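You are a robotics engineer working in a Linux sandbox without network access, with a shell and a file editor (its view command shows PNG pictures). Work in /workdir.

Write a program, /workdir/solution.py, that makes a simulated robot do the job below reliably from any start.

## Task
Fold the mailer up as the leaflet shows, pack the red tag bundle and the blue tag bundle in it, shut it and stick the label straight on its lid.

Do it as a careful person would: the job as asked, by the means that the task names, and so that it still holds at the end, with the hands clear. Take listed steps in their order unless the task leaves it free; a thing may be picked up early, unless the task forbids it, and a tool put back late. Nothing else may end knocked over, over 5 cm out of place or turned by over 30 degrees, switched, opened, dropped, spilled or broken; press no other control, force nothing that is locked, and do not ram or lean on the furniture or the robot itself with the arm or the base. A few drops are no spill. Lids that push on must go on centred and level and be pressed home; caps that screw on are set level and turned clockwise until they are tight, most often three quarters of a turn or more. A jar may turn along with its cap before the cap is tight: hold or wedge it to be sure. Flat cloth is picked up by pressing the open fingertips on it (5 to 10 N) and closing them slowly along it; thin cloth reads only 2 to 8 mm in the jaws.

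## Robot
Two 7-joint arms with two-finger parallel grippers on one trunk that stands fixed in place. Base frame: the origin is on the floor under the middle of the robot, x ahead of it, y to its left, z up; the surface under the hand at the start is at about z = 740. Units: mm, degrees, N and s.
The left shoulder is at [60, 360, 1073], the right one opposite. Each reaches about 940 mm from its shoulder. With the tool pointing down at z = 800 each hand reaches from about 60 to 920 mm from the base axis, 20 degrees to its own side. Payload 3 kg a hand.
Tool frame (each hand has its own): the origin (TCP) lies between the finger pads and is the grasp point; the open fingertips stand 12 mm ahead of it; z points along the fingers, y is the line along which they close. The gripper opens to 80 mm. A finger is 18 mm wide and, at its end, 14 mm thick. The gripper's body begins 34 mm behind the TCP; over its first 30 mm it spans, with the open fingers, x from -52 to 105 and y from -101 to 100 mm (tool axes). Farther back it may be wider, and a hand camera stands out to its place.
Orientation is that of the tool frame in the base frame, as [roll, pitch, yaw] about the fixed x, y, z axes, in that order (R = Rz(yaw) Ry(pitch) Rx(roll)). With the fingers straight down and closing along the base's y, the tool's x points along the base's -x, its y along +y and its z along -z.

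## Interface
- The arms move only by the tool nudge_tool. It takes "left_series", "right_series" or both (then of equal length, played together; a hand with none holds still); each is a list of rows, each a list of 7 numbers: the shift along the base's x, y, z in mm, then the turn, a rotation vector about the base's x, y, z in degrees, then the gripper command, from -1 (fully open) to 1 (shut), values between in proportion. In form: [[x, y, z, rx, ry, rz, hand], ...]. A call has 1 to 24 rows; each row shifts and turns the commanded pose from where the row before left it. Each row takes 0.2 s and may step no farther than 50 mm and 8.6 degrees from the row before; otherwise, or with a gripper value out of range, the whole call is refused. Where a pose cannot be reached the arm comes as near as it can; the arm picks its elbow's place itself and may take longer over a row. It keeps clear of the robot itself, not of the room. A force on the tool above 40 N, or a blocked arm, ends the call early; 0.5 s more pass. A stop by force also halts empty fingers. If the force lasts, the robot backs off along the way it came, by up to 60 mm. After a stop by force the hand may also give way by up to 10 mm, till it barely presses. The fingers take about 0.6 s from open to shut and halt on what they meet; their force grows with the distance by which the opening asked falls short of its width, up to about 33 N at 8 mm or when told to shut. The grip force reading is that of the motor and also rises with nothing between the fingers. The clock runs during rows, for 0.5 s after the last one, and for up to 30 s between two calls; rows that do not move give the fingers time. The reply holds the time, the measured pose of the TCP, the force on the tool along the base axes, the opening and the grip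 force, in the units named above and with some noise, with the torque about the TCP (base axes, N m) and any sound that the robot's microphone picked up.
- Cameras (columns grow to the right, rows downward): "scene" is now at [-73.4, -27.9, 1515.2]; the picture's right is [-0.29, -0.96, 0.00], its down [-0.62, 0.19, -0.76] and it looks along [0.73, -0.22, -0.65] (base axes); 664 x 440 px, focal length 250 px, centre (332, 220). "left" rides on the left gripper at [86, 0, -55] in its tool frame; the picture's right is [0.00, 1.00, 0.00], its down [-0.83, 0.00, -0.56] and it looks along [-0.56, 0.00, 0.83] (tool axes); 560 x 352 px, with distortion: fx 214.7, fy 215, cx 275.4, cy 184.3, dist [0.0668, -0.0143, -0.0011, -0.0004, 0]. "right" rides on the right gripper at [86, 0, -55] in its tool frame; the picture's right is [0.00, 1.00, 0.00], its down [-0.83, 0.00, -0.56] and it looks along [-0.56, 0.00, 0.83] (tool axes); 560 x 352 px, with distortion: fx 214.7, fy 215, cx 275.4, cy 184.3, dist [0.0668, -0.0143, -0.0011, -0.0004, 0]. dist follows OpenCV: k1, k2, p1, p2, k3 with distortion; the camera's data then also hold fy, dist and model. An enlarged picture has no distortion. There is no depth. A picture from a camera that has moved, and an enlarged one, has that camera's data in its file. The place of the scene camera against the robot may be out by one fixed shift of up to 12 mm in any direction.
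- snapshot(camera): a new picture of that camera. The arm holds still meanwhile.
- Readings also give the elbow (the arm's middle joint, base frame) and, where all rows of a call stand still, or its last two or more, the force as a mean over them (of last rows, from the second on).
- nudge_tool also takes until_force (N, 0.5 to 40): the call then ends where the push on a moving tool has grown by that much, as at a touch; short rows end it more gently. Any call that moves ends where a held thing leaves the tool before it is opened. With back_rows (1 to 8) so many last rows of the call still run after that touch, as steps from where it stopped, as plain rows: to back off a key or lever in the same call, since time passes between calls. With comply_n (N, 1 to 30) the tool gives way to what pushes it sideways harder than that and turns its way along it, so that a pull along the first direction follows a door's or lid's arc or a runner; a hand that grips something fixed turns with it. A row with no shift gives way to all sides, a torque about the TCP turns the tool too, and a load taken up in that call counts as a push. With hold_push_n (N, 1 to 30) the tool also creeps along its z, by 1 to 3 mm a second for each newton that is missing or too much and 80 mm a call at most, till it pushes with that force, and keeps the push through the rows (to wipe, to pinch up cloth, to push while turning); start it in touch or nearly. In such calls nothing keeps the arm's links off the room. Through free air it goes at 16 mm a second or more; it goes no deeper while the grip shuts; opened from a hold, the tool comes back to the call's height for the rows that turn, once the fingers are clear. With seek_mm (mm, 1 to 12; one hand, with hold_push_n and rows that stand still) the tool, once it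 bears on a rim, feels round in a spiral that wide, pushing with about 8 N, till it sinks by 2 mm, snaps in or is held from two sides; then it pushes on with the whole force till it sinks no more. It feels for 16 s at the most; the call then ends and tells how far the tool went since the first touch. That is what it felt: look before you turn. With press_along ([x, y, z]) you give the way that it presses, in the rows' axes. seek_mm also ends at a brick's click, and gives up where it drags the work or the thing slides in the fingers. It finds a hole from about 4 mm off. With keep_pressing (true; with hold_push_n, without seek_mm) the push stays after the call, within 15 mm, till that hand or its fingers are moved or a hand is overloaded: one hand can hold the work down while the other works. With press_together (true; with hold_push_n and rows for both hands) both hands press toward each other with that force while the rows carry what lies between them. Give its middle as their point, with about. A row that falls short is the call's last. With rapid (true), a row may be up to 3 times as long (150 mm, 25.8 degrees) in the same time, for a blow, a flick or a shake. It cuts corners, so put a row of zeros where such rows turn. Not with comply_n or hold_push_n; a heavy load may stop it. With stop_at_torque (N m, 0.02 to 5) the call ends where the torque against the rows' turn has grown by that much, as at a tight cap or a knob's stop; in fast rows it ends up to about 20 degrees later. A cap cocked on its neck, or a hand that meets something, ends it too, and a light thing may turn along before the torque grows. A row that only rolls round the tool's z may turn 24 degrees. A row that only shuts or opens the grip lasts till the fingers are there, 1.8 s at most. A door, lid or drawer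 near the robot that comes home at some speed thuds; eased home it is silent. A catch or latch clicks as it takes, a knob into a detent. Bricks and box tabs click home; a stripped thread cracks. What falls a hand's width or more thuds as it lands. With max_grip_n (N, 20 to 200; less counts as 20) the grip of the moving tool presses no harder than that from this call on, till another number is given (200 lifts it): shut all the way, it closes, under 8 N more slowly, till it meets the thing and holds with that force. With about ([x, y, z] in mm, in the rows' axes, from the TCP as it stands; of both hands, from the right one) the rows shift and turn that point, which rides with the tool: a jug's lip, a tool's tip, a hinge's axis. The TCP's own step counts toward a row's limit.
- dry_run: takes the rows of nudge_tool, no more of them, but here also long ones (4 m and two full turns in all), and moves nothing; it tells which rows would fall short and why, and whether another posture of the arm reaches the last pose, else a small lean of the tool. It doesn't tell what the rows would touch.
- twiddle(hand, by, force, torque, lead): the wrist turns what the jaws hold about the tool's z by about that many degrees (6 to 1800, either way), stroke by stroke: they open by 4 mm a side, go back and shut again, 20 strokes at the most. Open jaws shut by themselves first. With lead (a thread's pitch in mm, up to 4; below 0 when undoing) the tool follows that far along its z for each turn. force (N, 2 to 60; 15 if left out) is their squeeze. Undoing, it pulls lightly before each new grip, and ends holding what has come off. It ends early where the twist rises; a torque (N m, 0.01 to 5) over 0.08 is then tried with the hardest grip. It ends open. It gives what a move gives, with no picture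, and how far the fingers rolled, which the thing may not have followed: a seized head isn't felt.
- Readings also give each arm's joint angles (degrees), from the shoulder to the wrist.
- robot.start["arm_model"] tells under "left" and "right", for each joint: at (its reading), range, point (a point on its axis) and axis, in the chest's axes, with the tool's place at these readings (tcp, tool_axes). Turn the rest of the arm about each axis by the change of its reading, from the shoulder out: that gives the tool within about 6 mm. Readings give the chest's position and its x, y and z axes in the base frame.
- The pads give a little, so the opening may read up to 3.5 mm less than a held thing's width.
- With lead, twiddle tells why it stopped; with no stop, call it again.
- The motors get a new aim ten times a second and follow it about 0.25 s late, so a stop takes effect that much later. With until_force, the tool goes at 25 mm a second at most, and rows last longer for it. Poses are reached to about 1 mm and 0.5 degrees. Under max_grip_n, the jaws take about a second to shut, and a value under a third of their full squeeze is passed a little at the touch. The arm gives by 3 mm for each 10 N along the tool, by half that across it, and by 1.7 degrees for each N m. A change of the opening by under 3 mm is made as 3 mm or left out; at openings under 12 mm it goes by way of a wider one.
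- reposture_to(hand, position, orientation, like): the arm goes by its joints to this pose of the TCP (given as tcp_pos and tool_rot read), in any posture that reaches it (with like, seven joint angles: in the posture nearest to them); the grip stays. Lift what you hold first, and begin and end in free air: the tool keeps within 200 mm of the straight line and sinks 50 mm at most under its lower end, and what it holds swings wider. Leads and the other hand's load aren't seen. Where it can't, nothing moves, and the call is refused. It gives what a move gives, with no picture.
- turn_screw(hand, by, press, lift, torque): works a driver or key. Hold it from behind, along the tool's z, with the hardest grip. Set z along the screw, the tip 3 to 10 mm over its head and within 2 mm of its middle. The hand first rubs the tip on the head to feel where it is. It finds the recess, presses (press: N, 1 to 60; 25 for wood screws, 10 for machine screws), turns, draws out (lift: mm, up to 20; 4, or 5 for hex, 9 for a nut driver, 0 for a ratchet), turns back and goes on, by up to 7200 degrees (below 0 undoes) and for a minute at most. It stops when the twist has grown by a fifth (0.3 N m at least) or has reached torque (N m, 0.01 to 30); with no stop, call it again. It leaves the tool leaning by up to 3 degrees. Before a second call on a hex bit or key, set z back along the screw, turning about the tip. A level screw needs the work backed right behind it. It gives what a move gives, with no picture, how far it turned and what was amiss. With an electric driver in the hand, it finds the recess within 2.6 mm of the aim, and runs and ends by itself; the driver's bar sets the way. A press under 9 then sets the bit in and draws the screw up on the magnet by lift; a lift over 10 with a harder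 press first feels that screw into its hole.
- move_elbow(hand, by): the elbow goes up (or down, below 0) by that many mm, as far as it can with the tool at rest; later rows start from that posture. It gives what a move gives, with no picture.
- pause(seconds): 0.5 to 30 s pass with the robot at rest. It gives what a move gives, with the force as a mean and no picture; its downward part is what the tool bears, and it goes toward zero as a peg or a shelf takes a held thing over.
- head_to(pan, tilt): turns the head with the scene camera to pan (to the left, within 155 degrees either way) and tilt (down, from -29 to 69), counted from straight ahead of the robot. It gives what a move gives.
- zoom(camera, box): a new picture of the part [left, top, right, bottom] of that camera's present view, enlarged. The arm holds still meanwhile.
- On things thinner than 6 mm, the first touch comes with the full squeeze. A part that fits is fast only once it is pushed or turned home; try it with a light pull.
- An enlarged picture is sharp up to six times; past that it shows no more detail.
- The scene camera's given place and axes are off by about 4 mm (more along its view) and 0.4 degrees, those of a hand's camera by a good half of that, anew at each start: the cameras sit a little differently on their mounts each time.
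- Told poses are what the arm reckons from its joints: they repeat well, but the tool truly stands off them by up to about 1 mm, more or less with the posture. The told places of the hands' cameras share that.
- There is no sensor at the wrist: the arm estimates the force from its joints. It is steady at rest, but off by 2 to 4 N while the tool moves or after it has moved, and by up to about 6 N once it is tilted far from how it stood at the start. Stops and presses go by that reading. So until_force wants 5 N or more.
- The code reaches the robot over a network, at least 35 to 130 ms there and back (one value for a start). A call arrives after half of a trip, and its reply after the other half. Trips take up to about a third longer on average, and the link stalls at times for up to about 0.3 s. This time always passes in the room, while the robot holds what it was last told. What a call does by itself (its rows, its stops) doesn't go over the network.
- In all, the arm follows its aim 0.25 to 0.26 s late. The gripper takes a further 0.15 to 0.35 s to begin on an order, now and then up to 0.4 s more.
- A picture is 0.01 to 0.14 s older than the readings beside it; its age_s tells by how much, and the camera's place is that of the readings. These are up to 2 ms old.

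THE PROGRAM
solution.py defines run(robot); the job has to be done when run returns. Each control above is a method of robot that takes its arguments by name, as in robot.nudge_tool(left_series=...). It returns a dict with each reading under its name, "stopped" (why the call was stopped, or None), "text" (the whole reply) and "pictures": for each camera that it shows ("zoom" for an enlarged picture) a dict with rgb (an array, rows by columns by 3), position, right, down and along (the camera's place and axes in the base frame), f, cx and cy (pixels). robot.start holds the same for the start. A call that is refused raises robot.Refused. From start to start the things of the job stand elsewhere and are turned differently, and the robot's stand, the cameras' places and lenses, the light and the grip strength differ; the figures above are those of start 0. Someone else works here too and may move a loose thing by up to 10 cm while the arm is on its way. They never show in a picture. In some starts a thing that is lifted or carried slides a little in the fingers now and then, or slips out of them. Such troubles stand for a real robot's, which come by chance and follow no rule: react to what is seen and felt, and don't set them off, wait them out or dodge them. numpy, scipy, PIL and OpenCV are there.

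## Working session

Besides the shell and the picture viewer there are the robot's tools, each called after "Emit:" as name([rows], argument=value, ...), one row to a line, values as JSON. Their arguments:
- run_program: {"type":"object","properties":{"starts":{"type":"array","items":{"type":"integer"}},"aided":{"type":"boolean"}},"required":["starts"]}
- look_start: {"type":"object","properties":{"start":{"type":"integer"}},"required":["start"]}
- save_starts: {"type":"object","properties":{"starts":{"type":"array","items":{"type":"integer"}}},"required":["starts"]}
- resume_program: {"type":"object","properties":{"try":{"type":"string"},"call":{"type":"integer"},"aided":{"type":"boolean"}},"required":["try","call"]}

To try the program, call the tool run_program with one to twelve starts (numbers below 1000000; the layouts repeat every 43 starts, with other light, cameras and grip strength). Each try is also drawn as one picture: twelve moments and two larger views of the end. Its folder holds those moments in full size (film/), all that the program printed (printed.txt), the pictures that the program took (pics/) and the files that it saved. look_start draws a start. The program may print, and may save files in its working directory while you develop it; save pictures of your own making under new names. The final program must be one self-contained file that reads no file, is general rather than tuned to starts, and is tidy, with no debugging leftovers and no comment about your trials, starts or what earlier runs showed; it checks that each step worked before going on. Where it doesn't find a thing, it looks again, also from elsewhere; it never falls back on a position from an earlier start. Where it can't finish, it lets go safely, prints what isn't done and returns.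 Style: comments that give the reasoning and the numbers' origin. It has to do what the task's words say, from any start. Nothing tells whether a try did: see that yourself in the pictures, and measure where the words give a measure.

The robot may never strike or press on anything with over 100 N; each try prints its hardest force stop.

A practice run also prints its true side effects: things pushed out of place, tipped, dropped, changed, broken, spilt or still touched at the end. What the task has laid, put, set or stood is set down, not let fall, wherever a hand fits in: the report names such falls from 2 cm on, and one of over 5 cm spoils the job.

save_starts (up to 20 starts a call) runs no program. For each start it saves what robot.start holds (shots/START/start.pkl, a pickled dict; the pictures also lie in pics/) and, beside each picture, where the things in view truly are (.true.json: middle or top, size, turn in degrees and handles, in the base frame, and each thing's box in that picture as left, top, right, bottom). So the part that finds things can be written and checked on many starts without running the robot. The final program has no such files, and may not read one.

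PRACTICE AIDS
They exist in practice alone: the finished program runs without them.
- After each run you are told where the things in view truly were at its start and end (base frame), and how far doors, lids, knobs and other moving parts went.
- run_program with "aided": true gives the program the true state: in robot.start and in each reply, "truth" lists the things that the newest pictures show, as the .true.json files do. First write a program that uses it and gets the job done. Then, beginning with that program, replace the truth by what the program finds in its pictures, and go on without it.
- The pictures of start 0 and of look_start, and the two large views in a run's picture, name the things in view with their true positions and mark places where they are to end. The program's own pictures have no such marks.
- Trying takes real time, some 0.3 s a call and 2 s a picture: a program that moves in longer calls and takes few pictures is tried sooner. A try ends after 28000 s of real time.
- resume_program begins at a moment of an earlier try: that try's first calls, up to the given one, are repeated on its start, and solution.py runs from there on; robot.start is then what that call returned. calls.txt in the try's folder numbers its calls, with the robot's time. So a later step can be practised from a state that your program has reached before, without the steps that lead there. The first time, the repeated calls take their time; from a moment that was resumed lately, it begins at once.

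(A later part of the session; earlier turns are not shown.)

```bash
cd /workdir; cat src/d_robot.py src/f_finish.py
```

```text
# ------------------------------------------------------------------ moving

HANDS = ('left', 'right')
TIP = 12.4          # fingertips ahead of the TCP
PALM = 34.0         # the gripper's body behind the TCP
FINGER = 14.0       # a fingertip's thickness
ELBOW_ROOM = 420.0  # a wall may stand 570 mm to the side, and the elbow takes up 120 mm
SHOULDER = {'left': np.array([60, 360, 1073.]), 'right': np.array([60, -360, 1073.])}
# Joint angles that lead reposture_to into the wanted posture. The arms are mirror images, so one set serves
# both. All such sets come from the arm model, chosen to keep the joints off their limits.
AT_REST = (-12, -10, 0, 140, 0, 50, -12)
AT_TUCK = (21, 15, 2, 124, 38, 26, -82)
AT_ANCHOR = (-5, 46, 29, 105, 35, 40, -119)


class Pose:
    """Place of the TCP, the tool's axes as columns, and the opening in mm."""

    def __init__(self, place, axes, opening):
        self.place, self.axes, self.opening = np.asarray(place, float), axes, opening

    def shifted(self, shift):
        return Pose(self.place + shift, self.axes, self.opening)

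    def raised(self, height):
        return self.shifted(Z * height)

    def backed(self, distance):
        return self.shifted(-self.axes[:, 2] * distance)

    def opened(self, opening):
        return Pose(self.place, self.axes, opening)

    def turned(self, point, axis, deg):
        rotation = turn(axis, deg)
        return Pose(point + rotation @ (self.place - point), rotation @ self.axes, self.opening)


def tool_axes(pointing, camera):
    """The fingers point along `pointing`, and the hand's camera stands out toward `camera`."""
    z = pointing / np.linalg.norm(pointing)
    x = camera - z * (camera @ z)
    x /= np.linalg.norm(x)
    return np.column_stack([x, np.cross(z, x), z])


def downward(camera, toward=X, lean=0.0):
    """Tool axes pointing down, with the wrist leaning by `lean` degrees `toward` a level direction."""
    return turn(np.cross(Z, toward), lean) @ tool_axes(-Z, camera)


def at_rest(hand, height):
    """Beside the place where the mailer is folded."""
    return Pose((470, 470 if hand == 'left' else -370, TABLE + height), downward(-X), 80)


def stretch(hand, pose):
    """Shoulder to wrist, from the arm model: the wrist is 207 behind the TCP and 88 aside; 719 is full stretch."""
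    wrist = pose.backed(207).place - SHOULDER[hand]
    along = wrist @ pose.axes[:, 2]
    return np.hypot(along, np.sqrt(wrist @ wrist - along ** 2) - 88)


class Section:
    """An upright plane across a crease, in which a hand folds: u runs along `way`, h up from `origin`.

    The jaws close in that plane. `roll` leans the wrist toward +u, `pitch` toward the camera's side.
    """

    def __init__(self, origin, way, camera):
        self.origin, self.way, self.camera = origin, way, camera

    def pose(self, u, h, roll, opening, across=0.0, ahead=0.0, pitch=0.0):
        """The point of the tool `across` toward +u and `ahead` of the TCP comes to (u, h)."""
        rolled = turn(np.cross(Z, self.way), roll)
        place = self.origin + self.way * u + Z * h - rolled @ (self.way * across - Z * ahead)
        return Pose(place, rolled @ downward(self.camera, self.camera, pitch), opening)

    def arc(self, radius, fold, *rest, **options):
        """The same for a point on a flap that lay toward -u and is folded up by `fold`."""
        return self.pose(-radius * cos(fold), HALF_CARD + radius * sin(fold), *rest, **options)


class Arms:
    """The robot's controls, with poses in place of rows."""

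    def __init__(self, robot):
        self.robot, self.reply, self.heard = robot, robot.start, ''
        self.aim = {hand: self.pose(hand) for hand in HANDS}
        self.model = robot.start.get('arm_model')
        self.mounts = {camera: np.zeros(6) for camera in (*HANDS, 'scene')}

    def pose(self, hand):
        axes = Rotation.from_euler('xyz', self.reply[hand + '_tool_rot'], degrees=True).as_matrix()
        return Pose(self.reply[hand + '_tcp_pos'], axes, self.opening(hand))

    def opening(self, hand):
        return self.reply[hand + '_gripper_width']

    def force(self, hand):
        return np.array(self.reply[hand + '_wrist_force'])

    def sync(self, *hands):
        """Rows count from the robot's own aim, which drifts from ours; at rest in free air it is the pose."""
        for hand in hands:
            self.aim[hand] = self.pose(hand).opened(self.aim[hand].opening)

    def call(self, control, **arguments):
        self.reply = getattr(self.robot, control)(**arguments)
        self.heard += ''.join(line for line in self.reply['text'].splitlines() if 'heard' in line)
        return self.reply

    def split(self, ways, step, swing):
        """For each hand, its aim and the poses from there on, all hands in step."""
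        series = {hand: [self.aim[hand]] for hand in ways}
        for k in range(max(map(len, ways.values()))):
            legs = {hand: (series[hand][-1], way[min(k, len(way) - 1)]) for hand, way in ways.items()}
            count = max(1, *(math.ceil(max(np.linalg.norm(row[:3]) / step, np.linalg.norm(row[3:6]) / swing) - 1e-6)
                             for row in (self.row(*leg) for leg in legs.values())))
            for hand, (a, b) in legs.items():
                row = np.array(self.row(a, b))
                series[hand] += [Pose(a.place + row[:3] * t,
                                      Rotation.from_rotvec(np.radians(row[3:6]) * t).as_matrix() @ a.axes, b.opening)
                                 for t in np.arange(1, count + 1) / count]
        return series

    @staticmethod
    def row(a, b):
        rotation = np.degrees(Rotation.from_matrix(b.axes @ a.axes.T).as_rotvec())
        return [*map(float, b.place - a.place), *map(float, rotation), float(np.clip(1 - b.opening / 40, -1, 1))]

    def move(self, left=None, right=None, step=40.0, swing=8.0, **options):
        """Take one hand or both through a pose or a list of poses; `step` and `swing` limit each 0.2 s."""
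        ways = {hand: way if isinstance(way, list) else [way]
                for hand, way in zip(HANDS, (left, right)) if way is not None}
        jolts = 0
        for _ in range(8):
            series = self.split(ways, step, swing)
            for first in range(0, len(series[next(iter(ways))]) - 1, 24):
                part = {hand: poses[first:first + 25] for hand, poses in series.items()}
                reply = self.call('nudge_tool', **options, **{
                    hand + '_series': list(map(self.row, poses, poses[1:])) for hand, poses in part.items()})
                self.aim.update({hand: poses[-1] for hand, poses in part.items()})
                if reply['stopped'] or 'out of reach' in reply['text']:
                    break
            else:
                return
            # A stop takes the press off a hand that holds the work down, so that hand has to press anew.
            pressing = {hand: [self.aim[hand]] for hand in HANDS if hand not in ways
                        and np.linalg.norm(self.aim[hand].place - self.pose(hand).place) > 2.5}
            self.sync(*HANDS)
            # A flap that slides off both fingers counts as a lost load, and card that catches for a moment as
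            # an overload. Neither harms, so go on from the nearest row; the steps check their grips themselves.
            jolts += 'left the tool' not in reply['text']
            if jolts > 2 or not reply['stopped']:
                raise Trouble(f"the {' and '.join(ways)} hand stopped: {reply['stopped'] or 'out of reach'}")
            if 'blocked' in reply['stopped'] and reply['right_elbow'][1] < -ELBOW_ROOM:
                self.call('move_elbow', hand='right', by=40)        # raised, it comes in from the wall
            done = np.argmin(sum(np.linalg.norm([self.row(self.pose(hand), pose.opened(40)) for pose in poses], axis=1)
                                 for hand, poses in part.items()))
            ways = {hand: poses[first + done:] + poses[-1:] for hand, poses in series.items()} | pressing
        raise Trouble('the moves kept ending early')

    def go(self, hand, way, **options):
        self.move(**{hand: way}, **options)

    def grip(self, hand, opening, rows=4, **options):
        """Set the opening in place; the fingers take up to 0.6 s and start 0.15 to 0.75 s late."""
        self.go(hand, [self.aim[hand].opened(opening)] * rows, **options)

    def feel(self, hand, pose):
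        """Go straight toward a pose until the push has grown by 8 N, twice what the reading may be off."""
        poses = self.split({hand: [pose]}, max(5, np.linalg.norm(pose.place - self.aim[hand].place) / 24), 8)[hand]
        self.call('nudge_tool', until_force=8, **{hand + '_series': list(map(self.row, poses, poses[1:]))})
        self.sync(hand)

    def settle(self, hand, pose, **options):
        """Come to a pose in free air within a millimetre."""
        self.go(hand, [pose] * 2, **options)
        self.sync(hand)

    def swing_to(self, hand, pose, like):
        """Go by the joints, into the posture nearest to `like` (seven angles); if need be, by way of the rest."""
        if not (self.try_swing(hand, pose, like) or any(
                self.try_swing(hand, at_rest(hand, height), AT_REST) and self.try_swing(hand, pose, like)
                for height in (290, 460))):
            raise Trouble(f'the {hand} arm finds no way to its next place')

    def try_swing(self, hand, pose, like):
        # A swing that would dip by over 50 mm is refused, and one that ends higher dips less.
        orientation = Rotation.from_matrix(pose.axes).as_euler('xyz', degrees=True).tolist()
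        for height in (0, 90, 200):
            try:
                reply = self.call('reposture_to', hand=hand, position=pose.raised(height).place.tolist(),
                                  orientation=orientation, like=list(map(float, like)))
            except self.robot.Refused:
                continue
            self.sync(hand)
            if reply['stopped']:
                raise Trouble(f"the {hand} arm stopped: {reply['stopped']}")
            if height:
                self.go(hand, pose.opened(self.aim[hand].opening))
            return True
        return False

    def roomy_posture(self, hand, pose):
        """Joint angles for a pose that points outward, with all joints off their ends and the elbow in."""
        model = self.model[hand]
        low, high = np.array(model['range'], float).T
        room = max(ELBOW_ROOM, abs(pose.place[1]) - 40) - 50       # the elbow drifts out as the hand goes down
        low[5] = 10     # below this the hand folds against the forearm, and the wrist has to spin for the least move

        def misses(angles):
            tool = Pose(model['tcp'], np.transpose(model['tool_axes']), 0)
            for point, axis, angle in reversed(list(zip(model['point'], model['axis'], angles - model['at']))):
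                tool = tool.turned(np.array(point), axis, angle)
            elbow = Pose(model['point'][3], np.eye(3), 0)
            for k in (2, 1, 0):
                elbow = elbow.turned(np.array(model['point'][k]), model['axis'][k], angles[k] - model['at'][k])
            return np.r_[self.row(tool.shifted(self.reply['chest position']), pose)[:6],
                         15 / (np.minimum(angles - low, high - angles) + 3),
                         max(abs(elbow.place[1]) - room, 0) / 15]

        fits = [optimize.least_squares(misses, (-q3, 15, q3, 140, -100, 45, 20), bounds=(low, high), max_nfev=40)
                for q3 in (-20, 40)]
        return min(fits, key=lambda fit: fit.cost).x

    def wait(self, seconds):
        self.call('pause', seconds=seconds)

    def look(self, camera):
        return View(self.robot.snapshot(camera=camera)['pictures'][camera], self.mounts[camera])

    def zoom(self, view, centre, radius):
        """The scene camera's picture of that much round a point; `view` is a whole one from that camera."""
        middle = view.project(centre)
        half = min(radius * view.data['f'] / np.linalg.norm(centre - view.data['position']), view.width / 2 - 1)
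        half = half * np.array([1, view.height / view.width])
        middle = np.clip(middle, half, (view.width - 1, view.height - 1) - half)
        box = [int(v) for v in (*(middle - half), *(middle + half))]
        return View(self.robot.zoom(camera='scene', box=box)['pictures']['zoom'])


def lid_lines(lid, tuck):
    """(y, z) of the tuck flap's crease and the directions of lid and flap, with the lid `lid` degrees open."""
    along_lid, along_flap = np.array([-cos(lid), sin(lid)]), np.array([-cos(lid - tuck), sin(lid - tuck)])
    return np.array([DEPTH, RIM]) + LID * along_lid, along_lid, along_flap


def flap_pinch(box, lid, tuck, opening=0, distance=40):
    crease, _, along_flap = lid_lines(lid, tuck)
    y, z = crease + distance * along_flap
    return Section(box(20, 0), box.way(0, -1), box.way(1, 0)).pose(-y, z, 90 - lid + tuck, opening, pitch=10)


def span(box, lid, tuck, on_lid=40, opening=None, roll=None):
    """The rear fingertip on the lid, `on_lid` from the flap's crease, and the front one 25 mm down the flap."""
    crease, along_lid, along_flap = lid_lines(lid, tuck)
    rear = crease - on_lid * along_lid + HALF_CARD * along_lid[::-1] * (1, -1)
    gap = rear - (crease + 25 * along_flap + HALF_CARD * along_flap[::-1] * (1, -1))
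    opening = np.hypot(*gap) if opening is None else opening
    roll = np.degrees(np.arctan2(gap[1], gap[0])) if roll is None else roll
    return Section(box(0, 0), box.way(0, -1), box.way(1, 0)).pose(
        -rear[0], rear[1], roll, opening, -opening / 2, TIP + 9 * sin(12), pitch=12)


LABEL_PITCH = -45   # the wrist leans to the left: off the wall, and bent enough however the feeder is turned
LABEL_X = 20.5      # the leaflet shows the label this far right of the lid's middle
LID_TOP = RIM + HALF_CARD


def label_end(frame, z, fold, roll, opening=0, pitch=LABEL_PITCH):
    """The lower pad under the free end of a label that lies at height z and is bent up by `fold`.

    The label bends 28 mm from that end, which rests 11 mm up the pad.
    """
    section = Section(frame(0, -14.2, z - HALF_CARD), frame.way(0, 1), frame.way(1, 0))
    return section.arc(28.3, fold, -roll, opening, -opening / 2, TIP - 11, pitch)


def label_slope(frame, z, slope, roll, pitch=LABEL_PITCH):
    """The same pinch on a label that touches only with its far edge and rises from there by `slope`."""
    section = Section(frame(0, 42.5, z - HALF_CARD), frame.way(0, 1), frame.way(1, 0))
    return section.arc(85, slope, -roll, 0, 0, TIP - 11, pitch)


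class Job(Folding):
    """Shutting and labelling, and the order of it all."""

    def anchor(self):
        """Hold the box down with the left fingertips on the outer edge of its left wall, clear of the lid."""
        arms = self.arms
        for _ in range(3):
            self.set_wings()
            # With less lean the two wrists meet; with more, the box creeps out from under the fingertips.
            axes = downward(self.box.way(-1, 0), self.box.way(-1, 0), 38)
            at = lambda z: Pose(self.box(-WIDTH, 0, z), axes, 76).backed(TIP)
            arms.swing_to('left', at(130).shifted(self.box.way(-40, 0)), AT_ANCHOR)
            arms.settle('left', at(68))
            if self.unmoved('right'):
                arms.go('left', [at(52)] * 2, step=3)       # presses with about 15 N
                return
            self.weigh_anchor()
        raise Trouble('the box does not stay in its place')

    def weigh_anchor(self):
        self.arms.go('left', [self.arms.aim['left'].raised(z) for z in (22, 112)])

    def crease_tuck(self):
        """Fold the tuck flap forward. The lid leans back meanwhile, which spares the wrist that much roll."""
        arms = self.arms
        self.anchor()
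        box = self.box
        arms.swing_to('right', flap_pinch(box, 90, 0, distance=110), AT_TUCK)
        arms.go('right', [flap_pinch(box, 90, 0, 60, 90), flap_pinch(box, 90, 0, 60)])
        arms.grip('right', 0)
        self.pinches('right', 'tuck flap')
        arms.go('right', [flap_pinch(box, 90 + 50 * fold / 107, fold) for fold in steps(0, 107, 7)])
        arms.wait(2)
        arms.go('right', [flap_pinch(box, np.interp(fold, (62, 107), (90, 140)), fold) for fold in steps(107, 62, 7)]
                + [flap_pinch(box, 90, 62, 30)] * 3 + [flap_pinch(box, 96, 62, 50, 85)])
        self.folds.update(lid=-14, tuck=57)
        self.weigh_anchor()
        self.rest('right')
        self.rest('left')

    def lower_lid(self):
        """Draw the lid forward, bend the tuck flap in between two fingertips, feed it behind the front wall."""
        arms, box, bent = self.arms, self.box, 120
        pull, first = lambda lid: span(box, lid, 60, 9, 80, -15), 102 - self.folds['lid']
        arms.swing_to('right', pull(114).raised(70), (18, 32, 0, 92, 16, 60, -65))
        arms.go('right', [pull(first).raised(40)] + [pull(lid) for lid in (first, *steps(first, 43, 5))])
        arms.go('right', [span(box, 42, 45, opening=80), span(box, 42, 45)])
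        arms.go('right', [span(box, np.interp(tuck, (45, bent), (42, 35)), tuck) for tuck in steps(45, bent, 6)])
        arms.go('right', [span(box, lid, bent) for lid in steps(35, 21, 2)])
        # The flap's tip is 13 mm in. The front finger swings off it while the rear one takes the lid on down.
        press = lambda lid: span(box, lid, bent, opening=np.interp(lid, (4, 12), (20, 54)),
                                 roll=np.interp(lid, (2, 15, 21), (0, -18, 12)))
        arms.go('right', [press(21)] * 2 + [press(lid) for lid in (*steps(21, 15, 1.5), *steps(15, -4, 2))])
        arms.go('right', press(0).raised(15))

    def shut(self):
        arms = self.arms
        for _ in range(3):
            self.anchor()
            jammed = True
            with contextlib.suppress(Trouble):
                self.lower_lid()
                jammed = False
            arms.go('right', [arms.aim['right'].opened(70).raised(z) for z in (0, 0, 150)])
            self.weigh_anchor()
            self.rest('left')
            arms.go('right', [self.over_flap('right', 230)] * 2)
            # A lid whose flap has missed springs far up. The last 10 degrees do not show in the outline.
            view = arms.look('right')
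            fit = max((Fit([view], MAILER, self.box, {**self.folds, 'lid': lid, 'tuck': 90}, {'lid': 15, 'tuck': 15})
                       for lid in (80, 60, 40, 20)), key=Fit.merit)
            self.box, self.folds = fit.frame, fit.folds
            if self.folds['lid'] > 72 and not jammed:
                self.folds.update(lid=90, tuck=90)
                return
        raise Trouble('the lid does not stay shut')

    def find_label(self):
        """Look at the label from above; if it is not there, look for it anew."""
        for _ in range(2):
            self.rest('right')
            self.arms.go('right', [Pose(self.label(0, -20, 200), downward(-Y), 80)] * 2)
            found = see_label(self.arms.look('right'))
            self.rest('right')
            self.label = found or self.seek('label', see_label)
            if found:
                return

    def take_label(self):
        """Lift the label's free end on the lower pad till it lies flat there, pinch it and peel the label off."""
        arms, roll = self.arms, 30
        lift = lambda fold, opening: label_end(self.label, FEEDER_HEIGHT, fold, roll, opening)
        for _ in range(4):
            self.find_label()
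            outside = lift(-15, 60).shifted(self.label.way(0, -25))
            arms.swing_to('right', outside.raised(55), arms.roomy_posture('right', outside.raised(35)))
            check = fit_label(arms.look('right'), self.label, FEEDER_HEIGHT)
            if check.support < 10 or check.frame.gap(self.label, 40) > 10:      # it has been moved meanwhile
                continue
            arms.settle('right', outside)
            arms.go('right', [lift(fold, 60) for fold in (-15, *steps(-15, 90 - roll, 8))], step=8)
            arms.go('right', [lift(90 - roll, opening) for opening in (52, 44, 36, 28, 20, 12, 4, 0, 0, 0, 0)])
            arms.go('right', [label_slope(self.label, FEEDER_HEIGHT, slope, roll) for slope in (22, 35, 50)], step=5)
            arms.go('right', [arms.aim['right'].shifted(self.label.way(0, -15, z)) for z in (25, 25)], step=10)
            view = arms.look('right')
            bed = np.array([self.label(x, y, FEEDER_HEIGHT) for x in range(-20, 21, 5) for y in range(10, 36, 5)])
            if view.sample(view.paper, view.project(bed)).mean() < .4:
                return
        raise Trouble('the label does not come off the feeder')

    def label_place(self):
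        return Frame(*self.box(LABEL_X, 0)[:2], self.box.yaw)

    def sight_label(self):
        """Measure the box and how the label sits in the pinch, both in one picture from the left hand."""
        arms = self.arms
        # Its face is square to that camera, with the table behind it.
        shown = Pose((max(430, self.edge + 70), -130, TABLE + 200), downward(-X, -Y, 40), 0)
        arms.swing_to('right', shown, AT_REST)
        for aside in (30, 90):
            arms.go('left', [Pose(shown.place + (aside, 150, 130), downward(Y, Y, 15), 80)] * 2)
            # Seen as if the hand held it flat on the table, it is measured like anything that lies there.
            view = self.measure('left').views[0].carried(arms.pose('right'), label_slope(Frame(0, 0, 0), 0, 0, 90))
            fit = max((fit_label(view, Frame(-40 * sin(skew), 40 * cos(skew) - 40, skew), 0) for skew in (0, -18, 18)),
                      key=lambda fit: fit.support)
            if fit.support >= 15:
                self.rest('left')
                return fit
        raise Trouble('the label does not show in the hand')

    def bring_label(self):
        """Hold the label over its place. Gives the frame, the pitch and the most roll to lay it with."""
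        arms = self.arms
        for _ in range(3):
            # The hand makes up for what the label has slid and turned in the pinch.
            held = self.sight_label().frame
            x, y, _ = held.to_own(Z * TABLE - Y * 42.5)
            goal, pitch = Frame(*self.label_place()(x, y + 42.5)[:2], self.box.yaw), LABEL_PITCH - wrap(held.yaw)
            roll = np.interp(pitch, (-70, -45), (48, 58))       # the low side of the hand just clears the table
            over = label_slope(goal, LID_TOP + 30, 32, roll, pitch)
            arms.swing_to('right', over.raised(45), arms.roomy_posture('right', over))
            arms.go('right', [over] * 2)
            if self.unmoved('right'):
                return goal, pitch, roll
            arms.go('right', over.raised(100))
        raise Trouble('the box does not stay in its place')

    def stick_label(self):
        """Touch the lid with the label's far edge, roll the label down on it and get the pad off the glue."""
        arms, (goal, pitch, most) = self.arms, self.bring_label()
        end = lambda fold, roll, opening=0, z=0: label_end(goal, LID_TOP + z, fold, roll, opening, pitch)
        arms.settle('right', label_slope(goal, LID_TOP + 15, 37, most, pitch))
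        arms.go('right', [label_slope(goal, LID_TOP, slope, most, pitch) for slope in steps(40, 20, 3)]
                + [end(90 - roll, min(roll, most), z=z) for roll, z in ((52, 9), (46, 5), (40, 2), (40, 0))], step=3)
        # The glue holds on the pad about as well as on the lid. So the hand stands up until the free fingertip
        # holds the label down, and only then does the other finger draw away.
        arms.go('right', [end(50, 40, opening) for opening in (0, 6, 12, 18, 24, 30, 30)]
                + [end(50 - 22 * t, 40 - 45.5 * t, 30 + 10 * t) for t in steps(0, 1, .1)])
        holding = arms.aim['right']
        away = holding.axes[:, 1] * np.sign(holding.axes[:, 1] @ goal.way(0, -1))
        arms.go('right', [holding.shifted(away * (opening - 40) / 2).opened(opening) for opening in (*steps(40, 70, 3), 70, 70)])
        arms.go('right', [arms.aim['right'].raised(z) for z in (10, 25, 55, 85)])

    def smooth_label(self):
        """Press the label on at six places, with about 10 N each."""
        arms = self.arms
        press = lambda x, z, opening: Pose(self.box(LABEL_X + x, 0, LID_TOP + z + TIP), downward(self.box.way(1, 0)), opening)
        above = lambda: self.over_flap('right', 170).shifted(self.box.way(-80, 0))
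        arms.swing_to('right', above(), AT_REST)       # the elbow comes in from the wall
        arms.wait(.5)
        self.measure('right')
        for x, opening in ((-15, 50), (15, 50), (15, 0), (-15, 0)):
            arms.settle('right', press(x, 12, opening))
            arms.go('right', [press(x, -5, opening)] * 3 + [press(x, 12, opening)], step=3)
        arms.go('right', [above()] * 2)
        fit = fit_label(self.measure('right').views[0], self.label_place(), LID_TOP)
        self.rest('right')
        if fit.support < 20 or fit.frame.gap(self.label_place(), 50) > 15:
            raise Trouble('the label does not lie straight in its place')

    def let_go(self):
        """Set down a bundle that is still held, then open both hands and lift them clear."""
        arms = self.arms
        failures = (Trouble, arms.robot.Refused)
        arms.sync(*HANDS)
        with contextlib.suppress(*failures):
            if self.holds_bundle():
                arms.feel('left', arms.aim['left'].raised(TABLE + TIP + 5 - arms.aim['left'].place[2]))
        for hand in HANDS:
            with contextlib.suppress(*failures):
                held = arms.aim[hand].opened(min(arms.opening(hand) + 20, 80))
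                clear = held.backed(40)
                arms.go(hand, [held] * 4 + [clear, clear.raised(max(TABLE + 260 - clear.place[2], 0))], step=20)

    def plan(self):
        """The steps in the leaflet's order, each with the part of the job that it belongs to."""
        side = lambda hand: [(f'the {hand} wall', step, hand)
                             for step in (self.ears, self.raise_side, self.roll_side, self.lock_side)]
        return [('finding the things', self.survey), ('making room', self.park_bundles),
                *[('the front wall', step) for step in (self.get_hold, self.front_wall, self.take_lid, self.crease_front)],
                ('the back wall', self.back_wall), *side('right'), ('the left wall', self.change_sides), *side('left'),
                ("the lid's wings", self.wings), ('the tuck flap', self.crease_tuck),
                ('packing the bundles', self.fill), ('shutting the lid', self.shut),
                *[('the label', step) for step in (self.take_label, self.stick_label, self.smooth_label)]]


def run(robot):
    job = Job(robot)
    plan = job.plan()
    for done, (_, step, *arguments) in enumerate(plan):
        try:
            step(*arguments)
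        except (Trouble, robot.Refused) as trouble:
            job.let_go()
            print(f"Stopped: {trouble}. Not done: {', '.join(dict.fromkeys(part for part, *_ in plan[done:]))}.")
            return
```

```bash
cd /workdir; sed -n 1,370p src/e_job.py
```

```text
# ------------------------------------------------------------------ the job

SIDE = {'right': 1, 'left': -1}
OTHER = {'right': 'left', 'left': 'right'}
GRIP_X = 50.0       # the front wall and the tuck flap are pinched this far from the middle
BUNDLE_GRIP = 20    # N; the lightest grip that the robot offers


class Bench:
    """What is known about the table, and the ways to find out."""

    def __init__(self, robot):
        self.arms = Arms(robot)
        self.box, self.folds, self.bundles = None, {}, {}
        self.edge = self.leaflet = self.label = self.whole_view = None

    def rest(self, hand, height=290):
        self.arms.swing_to(hand, at_rest(hand, height), AT_REST)

    def overview(self):
        """The work area from the head; hands that are 460 mm up hide none of it."""
        for hand in HANDS:
            self.rest(hand, 460)
        if self.whole_view is None:
            self.arms.call('head_to', pan=0, tilt=48)
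            self.whole_view = self.arms.look('scene')
        return self.arms.zoom(self.whole_view, np.array([580, -40, TABLE]), 680)

    def hand_views(self):
        """Pictures from both hands that cover the work area between them."""
        for hand, y, camera in (('left', 330, Y), ('right', -330, -Y), ('left', 330, -X), ('right', -330, -X)):
            self.rest(hand)
            self.arms.go(hand, Pose((500, y, TABLE + 290), downward(camera), 80))
            view = self.arms.look(hand)
            self.rest(hand)
            yield view

    def seek(self, what, see, view=None):
        """The first thing that `see` finds, from the head or else from the hands."""
        found = see(view or self.overview())
        views = self.hand_views()
        while not found:
            view = next(views, None)
            if view is None:
                raise Trouble(f'the {what} is nowhere to be seen')
            found = see(view)
        return found

    def seek_blank(self, view=None):
        self.box = self.seek('flat mailer', lambda v: see_blank(v, self.edge), view).frame

    def seek_bundle(self, colour, view=None):
        # Farther left than the left hand's resting place stand other red and blue things.
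        self.bundles[colour] = self.seek(colour + ' bundle', lambda v: next(
            (frame for frame in see_bundles(v, colour, self.edge) if frame.y < 560), None), view)

    def survey(self):
        view = self.overview()
        self.edge = self.seek("table's edge", see_edge, view)
        self.leaflet = see_leaflet(view, self.edge)
        self.seek_blank(view)
        self.label = self.seek('label', see_label, view)
        for colour in ('red', 'blue'):
            self.seek_bundle(colour, view)
        # The head's camera may be out by 20 mm, a hand's by a quarter of that.
        rough = self.edge
        self.edge = next((x for x in map(see_edge, self.hand_views()) if x and abs(x - rough) < 45), None)
        if self.edge is None:
            raise Trouble("the hands' cameras do not find the table's edge where the head's does")

    def calibrate(self):
        """Find how each hand's camera sits, from the flat blank seen with the hand turned two ways.

        Tells whether the blank lay still meanwhile.
        """
        views = []
        self.rest('right')
        for hand in HANDS:
            for camera in (-SIDE[hand] * Y, -X):
                self.arms.go(hand, [Pose(self.box(0, 40, 170) + 30 * camera, downward(camera), 80)] * 2)
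                views.append(self.arms.look(hand))
            self.rest(hand)
        fit = Fit(views, MAILER, self.box, mounts=('left', 'left', 'right', 'right'))
        if fit.support < 600 or fit.bare > .02:
            return False
        self.box = fit.frame
        self.arms.mounts.update(fit.mounts)
        return True

    def measure(self, hand, **loose):
        """Bring the mailer's place and the named folds up to date from where that hand is."""
        loose = {name.replace('_', ' '): spread for name, spread in loose.items()}
        # A fold that has been worked is known to a few degrees; an untouched one is flat.
        loose = {**{name: 3 for name in self.folds}, **loose}
        folds = {name: self.folds.get(name, 0) for name in loose}
        view = self.arms.look(hand)
        fit = Fit([view], MAILER, self.box, folds, loose, reaches=(24, 12, 6, 3, 2))
        if fit.support < 90 or fit.bare > .03:      # it may have been moved: try from where most card shows, too
            start, _ = search(view, view.card - view.table.astype(float), MAILER, folds, self.box, 130, 40)
            other = Fit([view], MAILER, start, folds, loose, reaches=(24, 12, 6, 3, 2))
            fit = max(fit, other, key=Fit.merit)
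        if fit.support < 40 or fit.bare > .1:
            raise Trouble('the mailer is not as it should be by now')
        self.box, self.folds = fit.frame, fit.folds
        return fit

    def unmoved(self, *hands):
        """Whether the mailer still lies where it was measured, as seen from a hand that is about to touch it."""
        fit = Fit([self.arms.look(hand) for hand in hands], MAILER, self.box, self.folds)
        return fit.support >= 25 and fit.bare < .05 and fit.frame.gap(self.box) < 12

    def has_left(self, view, fold, was):
        """Whether the card is gone from where it would stand out, were that fold still at the angle `was`."""
        then, now = (view.cover(MAILER.polygons(self.box, folds)) for folds in ({**self.folds, fold: was}, self.folds))
        beyond = (then > now) & view.clear
        return beyond.sum() > 100 and view.card[beyond].mean() < .5

    def look_down(self, hand, **loose):
        """Measure the mailer from above the upright lid, whose flap reaches up to 214 mm."""
        self.arms.go(hand, [Pose(self.box(0, 0, 260), downward(self.box.way(0, -1)), 80)] * 2)
        return self.measure(hand, **loose)

    def watch(self):
        """Measure the mailer from the right hand's resting place, which is out of the left hand's way."""
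        self.arms.go('right', Pose(at_rest('right', 290).place, downward(-Y), 80))
        self.measure('right')

    def carry_box(self, goal):
        """Take the box to another place by its finished right wall, gripped in front of the wing."""
        arms, start = self.arms, self.box
        grip = lambda box, opening=0, height=44: wall_grip(box, 'right', opening, height, -36)
        arms.go('right', [grip(start, 30, 245), grip(start, 30, 90), grip(start, 30)] + [grip(start)] * 4)
        arms.go('right', [grip(start.toward(goal, t)) for t in steps(0, 1, .1)])
        arms.go('right', [grip(goal, 30)] * 3 + [grip(goal, 30, 245)])
        self.box = goal


class Bundles(Bench):
    """Moving the tag bundles."""

    def bundle_grip(self, bundle, offset):
        """The left hand's grip across a bundle, `offset` from its middle toward the camera's end."""
        bearing = np.degrees(np.arctan2(*(bundle.origin - SHOULDER['left'])[1::-1]))
        # The last joint is in the middle of its range with the camera 140 degrees round from the arm.
        camera = heading(bearing + 140 + wrap(bundle.yaw - bearing - 140, 180))
        for lean in (0, 8, 15, 22):     # a far bundle is reached with the wrist leaning back
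            axes = downward(camera, camera * np.sign(camera @ -heading(bearing)), lean)
            pose = Pose(bundle(0, 0, 5 + TIP * cos(lean) + 9 * sin(lean)) + camera * offset, axes, 70)
            if max(stretch('left', pose), stretch('left', pose.raised(120))) < 700:
                break
        return pose

    def holds_bundle(self):
        return self.arms.aim['left'].opening == 0 and 32 < self.arms.opening('left') < 46

    def sight_bundle(self, colour, offset, height):
        """Look at a bundle from that height over its grip; tells whether it lies where it was last seen."""
        last = self.bundles[colour]
        self.arms.settle('left', self.bundle_grip(last, offset).raised(height))
        near = [frame for frame in see_bundles(self.arms.look('left'), colour, self.edge) if frame.gap(last, 0) < 150]
        if near:
            self.bundles[colour] = Frame(near[0].x, near[0].y, last.yaw + wrap(near[0].yaw - last.yaw, 180))
        elif height > 100:
            self.seek_bundle(colour)
        return bool(near) and self.bundles[colour].gap(last, 46) < height / 4

    def take_bundle(self, colour, offset):
        """Pick it up; gives the grip as it would be with the bundle lying at the base's origin."""
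        arms = self.arms
        for _ in range(8):
            if not (self.sight_bundle(colour, offset, 120) and self.sight_bundle(colour, offset, 40)):
                continue
            bundle = self.bundles[colour]
            grip = self.bundle_grip(bundle, offset)
            with contextlib.suppress(Trouble):      # a finger that lands on it shows in the opening below
                arms.go('left', [grip.raised(25), grip, grip], step=10)
                arms.grip('left', 0, 5, max_grip_n=BUNDLE_GRIP)
            if self.holds_bundle():
                own = Frame(bundle.x, bundle.y, bundle.yaw + 180 * (grip.axes[:, 0] @ bundle.way(1, 0) < 0))
                return Pose(own.to_own(grip.place), own.axes.T @ grip.axes, 0)
            self.drop_grip(70)
        raise Trouble(f'the {colour} bundle could not be gripped')

    @staticmethod
    def carrying(grip, frame, height):
        """The hand's pose that has the bundle at that frame, with its underside so high."""
        return Pose(frame.to_base(grip.place) + Z * height, frame.axes @ grip.axes, 0)

    def drop_grip(self, opening):
        self.arms.grip('left', opening)
        self.arms.go('left', self.arms.aim['left'].raised(120), max_grip_n=200)

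    def park_bundles(self):
        """Set both bundles down to the left of where the mailer is folded."""
        # Another job's parts lie there, from 108 to 302 mm behind the table's edge. The strip before them
        # serves unless it is too near the shoulder for the elbow; then the strip behind them is within reach.
        if self.edge > 360:
            slots = [Frame(self.edge + 52, y, 90) for y in (490, 380)]
        else:
            slots = [Frame(self.edge + 365, y, 180) for y in (420, 340)]
        for colour, slot in zip(sorted(self.bundles, key=lambda c: self.bundles[c].gap(slots[0], 0)), slots):
            for _ in range(4):
                grip = self.take_bundle(colour, 0)
                # Low, so that a slip is harmless, but over the other bundle; first to the strip, then along it.
                way = [self.arms.aim['left'].raised(26),
                       self.carrying(grip, Frame(slot.x, min(self.bundles[colour].y, slot.y), slot.yaw), 26),
                       self.carrying(grip, slot, 26)]
                self.arms.go('left', way, step=30)
                if self.holds_bundle():
                    self.arms.go('left', [self.carrying(grip, slot, .5)] * 2, step=6)
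                    self.drop_grip(60)
                    self.bundles[colour] = slot
                    break
                self.drop_grip(60)
                self.seek_bundle(colour)
            else:
                raise Trouble(f'the {colour} bundle keeps slipping out')

    def pack(self, colour, x):
        """Lay a bundle on the mailer's floor, lengthwise from front to back, at that x."""
        arms = self.arms
        # Gripped near its front end, the hand stays clear of the lid.
        grip = self.take_bundle(colour, 30)
        at = lambda x, y, z: self.carrying(grip, Frame(*self.box(x, y)[:2], self.box.yaw - 90), z)
        lifted = arms.aim['left'].raised(26)
        arms.go('left', [lifted, lifted.shifted(Y * min(0, 270 - lifted.place[1]))], step=30)
        self.watch()
        arms.go('left', [at(-190, -30, 26), at(-150, -70, 80), at(x, -57, 80)], step=30)
        if self.holds_bundle():
            self.watch()        # the bundle would hide a box that has been moved away from the left camera
            arms.go('left', [at(x, -57, 80)] * 2, step=30)
            self.measure('left')
            # The palm meets the front wall's top with the bundle 6 mm over the floor. A bundle that has slid
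            # forward in the fingers lands on that wall instead, and is tried again farther in.
            for y in (3, 10, 17):
                arms.go('left', [at(x, y - 30, 78), at(x, y, 74), at(x, y, 74)], step=20)
                arms.feel('left', at(x, y, 8.5))
                if arms.aim['left'].place[2] < at(x, y, 40).place[2]:
                    break
            else:
                raise Trouble(f'the {colour} bundle does not go into the box')
            # Pushed against the back wall, it leaves room for the tuck flap.
            arms.go('left', [arms.aim['left'].shifted(self.box.way(0, 6, .5))] * 2, step=3)
            arms.grip('left', 45)
        arms.go('left', [at(x, y, z).opened(45) for y, z in ((3, 70), (-20, 230))], max_grip_n=200)

    def fill(self):
        """Pack until both bundles are seen in the box."""
        inside = dict.fromkeys(('red', 'blue'))
        for _ in range(6):
            colour = next(colour for colour, x in inside.items() if x is None)
            # The hand reaches 102 mm to either side of a bundle, lower than the walls' tops.
            if (abs(self.box.to_own(self.bundles[colour].origin)[:2]) < (200, 165)).all():
                self.look_down('right')
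                self.carry_box(Frame(*self.box(0, 100)[:2], self.box.yaw))
                self.rest('right')
            self.pack(colour, -30 if any(x is not None and x > 0 for x in inside.values()) else 30)
            view = self.look_down('left').views[0]
            inside = {colour: see_packed(view, colour, self.box) for colour in inside}
            if None not in inside.values():
                return
            self.rest('left')
            if inside[colour] is None:
                self.seek_bundle(colour)
        raise Trouble('the bundles keep slipping out')


def front_pinch(box, fold, opening=0, height=0, tip=0):
    """The right hand's pinch on the front wall; `tip` raises the floor about the back crease."""
    crease = box(GRIP_X, DEPTH - 2 * DEPTH * cos(tip), height + 2 * DEPTH * sin(tip))
    return Section(crease, box.way(0, 1), box.way(1, 0)).arc(47, fold, fold - 90, opening)


def tuck_pinch(box, hand, fold, opening=0, height=0, back=0, lag=0, pitch=14, x=GRIP_X):
    """A pinch 40 mm up the tuck flap, with the back wall and the lid in one plane at `fold`.

    The flap trails that plane by `lag` degrees; `back` withdraws the hand along the flap.
    """
    s = SIDE[hand]
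    section = Section(box(s * x, DEPTH, height), box.way(0, -1), box.way(s, 0))
    u = -(WALL + LID) * cos(fold) - (40 + back) * cos(fold - lag)
    h = (WALL + LID) * sin(fold) + (40 + back) * sin(fold - lag)
    return section.pose(u, h + HALF_CARD, fold - lag - 90, opening, pitch=pitch)


def holder(box, hand, opening=0, height=0):
    """The pinch that holds the lid upright, with the wrist leaning away from the other hand.

    The lid's crease gives by 4 degrees, so the back wall then leans out by 2 or 3: the side walls'
    tops only fit between front and back wall while these do not lean in.
    """
    return tuck_pinch(box, hand, 90.3, opening, height, lag=-1.2, pitch=25)


def ear_pose(box, hand, end, wall, fold, radius, height, opening, across=0, ahead=0, yaw=None, pitch=0):
    """A tool point (see Section.pose) on an ear, `radius` from its crease and `height` up the wall.

    `end` is 1 for the back wall and -1 for the front one, which stands at `wall` degrees.
    """
    s, yaw = SIDE[hand], fold if yaw is None else yaw
    up = box.way(0, end * cos(wall), sin(wall))
    along = lambda a: box.way(s * cos(a), -end * sin(wall) * sin(a), cos(wall) * sin(a))
    axes = tool_axes(-up * cos(pitch) - along(yaw) * sin(pitch), end * along(yaw))
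    point = box(85 * s, DEPTH * end, HALF_CARD) + up * height + along(fold) * radius
    return Pose(point - along(yaw - 90) * across - axes[:, 2] * ahead, axes, opening)


def wall_grip(box, hand, opening=0, height=44, y=-8):
    return Pose(box(85 * SIDE[hand], y, height), downward(box.way(0, -1)), opening)


class Folding(Bundles):
    """Folding the blank into an open box.

    A crease keeps about two thirds of what it is bent beyond 14 degrees, so whatever has to
    stand by itself is bent well past its place and then let back.
    """

    def pinches(self, hand, what):
        if not 1.5 < self.arms.opening(hand) < 6:       # the card reads 2.8 mm, empty jaws 0
            raise Trouble(f'the {hand} hand has not got the {what}')

    def stations(self):
        """Where the mailer lies for the first folds, for its right side and for its left side."""
        # 590 mm out, both arms work round it with room to spare; a forearm passes up to 210 mm behind it.
        x = min(590, self.leaflet - 228)
        # The feeder ends 75 mm left of the label; at the three stations the right hand reaches out that low
        # by 215, 335 and 205 mm.
        clear = self.label.y + 75 + 10
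        return (Frame(490 + (self.edge - 285) * .35, max(0, clear + 215), -22),
                Frame(x, max(50, clear + 335), -62), Frame(x, max(-50, clear + 205), -108))

    def slide_blank(self, goal, near, straight):
        """Drag the blank with one fingertip pair of each hand until it is that near to the goal."""
        # Leaning outward keeps the wrists apart; leaning more, the left camera would graze the parts beside it.
        arms, lean = self.arms, {'left': 10, 'right': 16}
        for _ in range(12):
            middle, target = self.box(0, 40), goal(0, 40)     # 105 mm round this point there is card all over
            way, twist = target - middle, wrap(goal.yaw - self.box.yaw)
            if abs(way[0]) < near and abs(way[1]) < 2 * near and abs(twist) < straight:
                return
            # The card lags the fingers by a tenth of the way and a quarter of the turn.
            length = np.linalg.norm(way)
            way *= 1 + min(.1 * length + 4, 12) / max(length, 4)
            twist = np.clip(1.25 * twist + 8 * np.sign(twist) * (abs(twist) > 4), -70, 70) * (abs(twist) > straight / 2)

            # Where the right hand would meet the feeder, it pulls alone, at the middle.
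            alone = np.linalg.norm(middle - 105 * heading(90 - twist / 2) - 55 * Y - self.label(0, 40)) < 205
            twist, aside = (0, {'left': 105 * Y + 10 * Z, 'right': 105 * Y}) if alone else (twist, dict.fromkeys(HANDS, 0))

            def hands(shares, z):
                return {hand: [Pose(middle + way * t - SIDE[hand] * 105 * heading(90 + twist * (t - .5)) + aside[hand] + Z * z,
                                    downward(-SIDE[hand] * Y, -SIDE[hand] * Y, lean[hand]), 0) for t in shares] for hand in HANDS}

            arms.move(**hands([0, 0], 150))
            if self.follow_blank() > 15:        # it has been moved meanwhile
                continue
            arms.move(**hands([0, 0], 23))
            arms.sync(*HANDS)
            arms.move(**hands([0, 0], 14.3), step=3)      # 2.5 mm into the card presses with about 8 N
            with contextlib.suppress(Trouble):      # a stroke that is cut short only leaves more for the next
                arms.move(**hands(steps(0, 1, 8 / (length + 105 * abs(np.radians(twist)) + 1)), 14.3))
            arms.move(**{hand: arms.aim[hand].raised(10) for hand in HANDS}, step=4)
            arms.move(**{hand: [arms.aim[hand].raised(125)] * 2 for hand in HANDS})
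            turned = Frame(0, 0, self.box.yaw + .75 * twist)
            middle = (arms.aim['left'].place + arms.aim['right'].place) / 2 - aside['right']
            self.box = Frame(*(middle - .07 * way - turned.way(0, 40))[:2], turned.yaw)
            self.follow_blank()
        raise Trouble('the blank does not slide into place')
```

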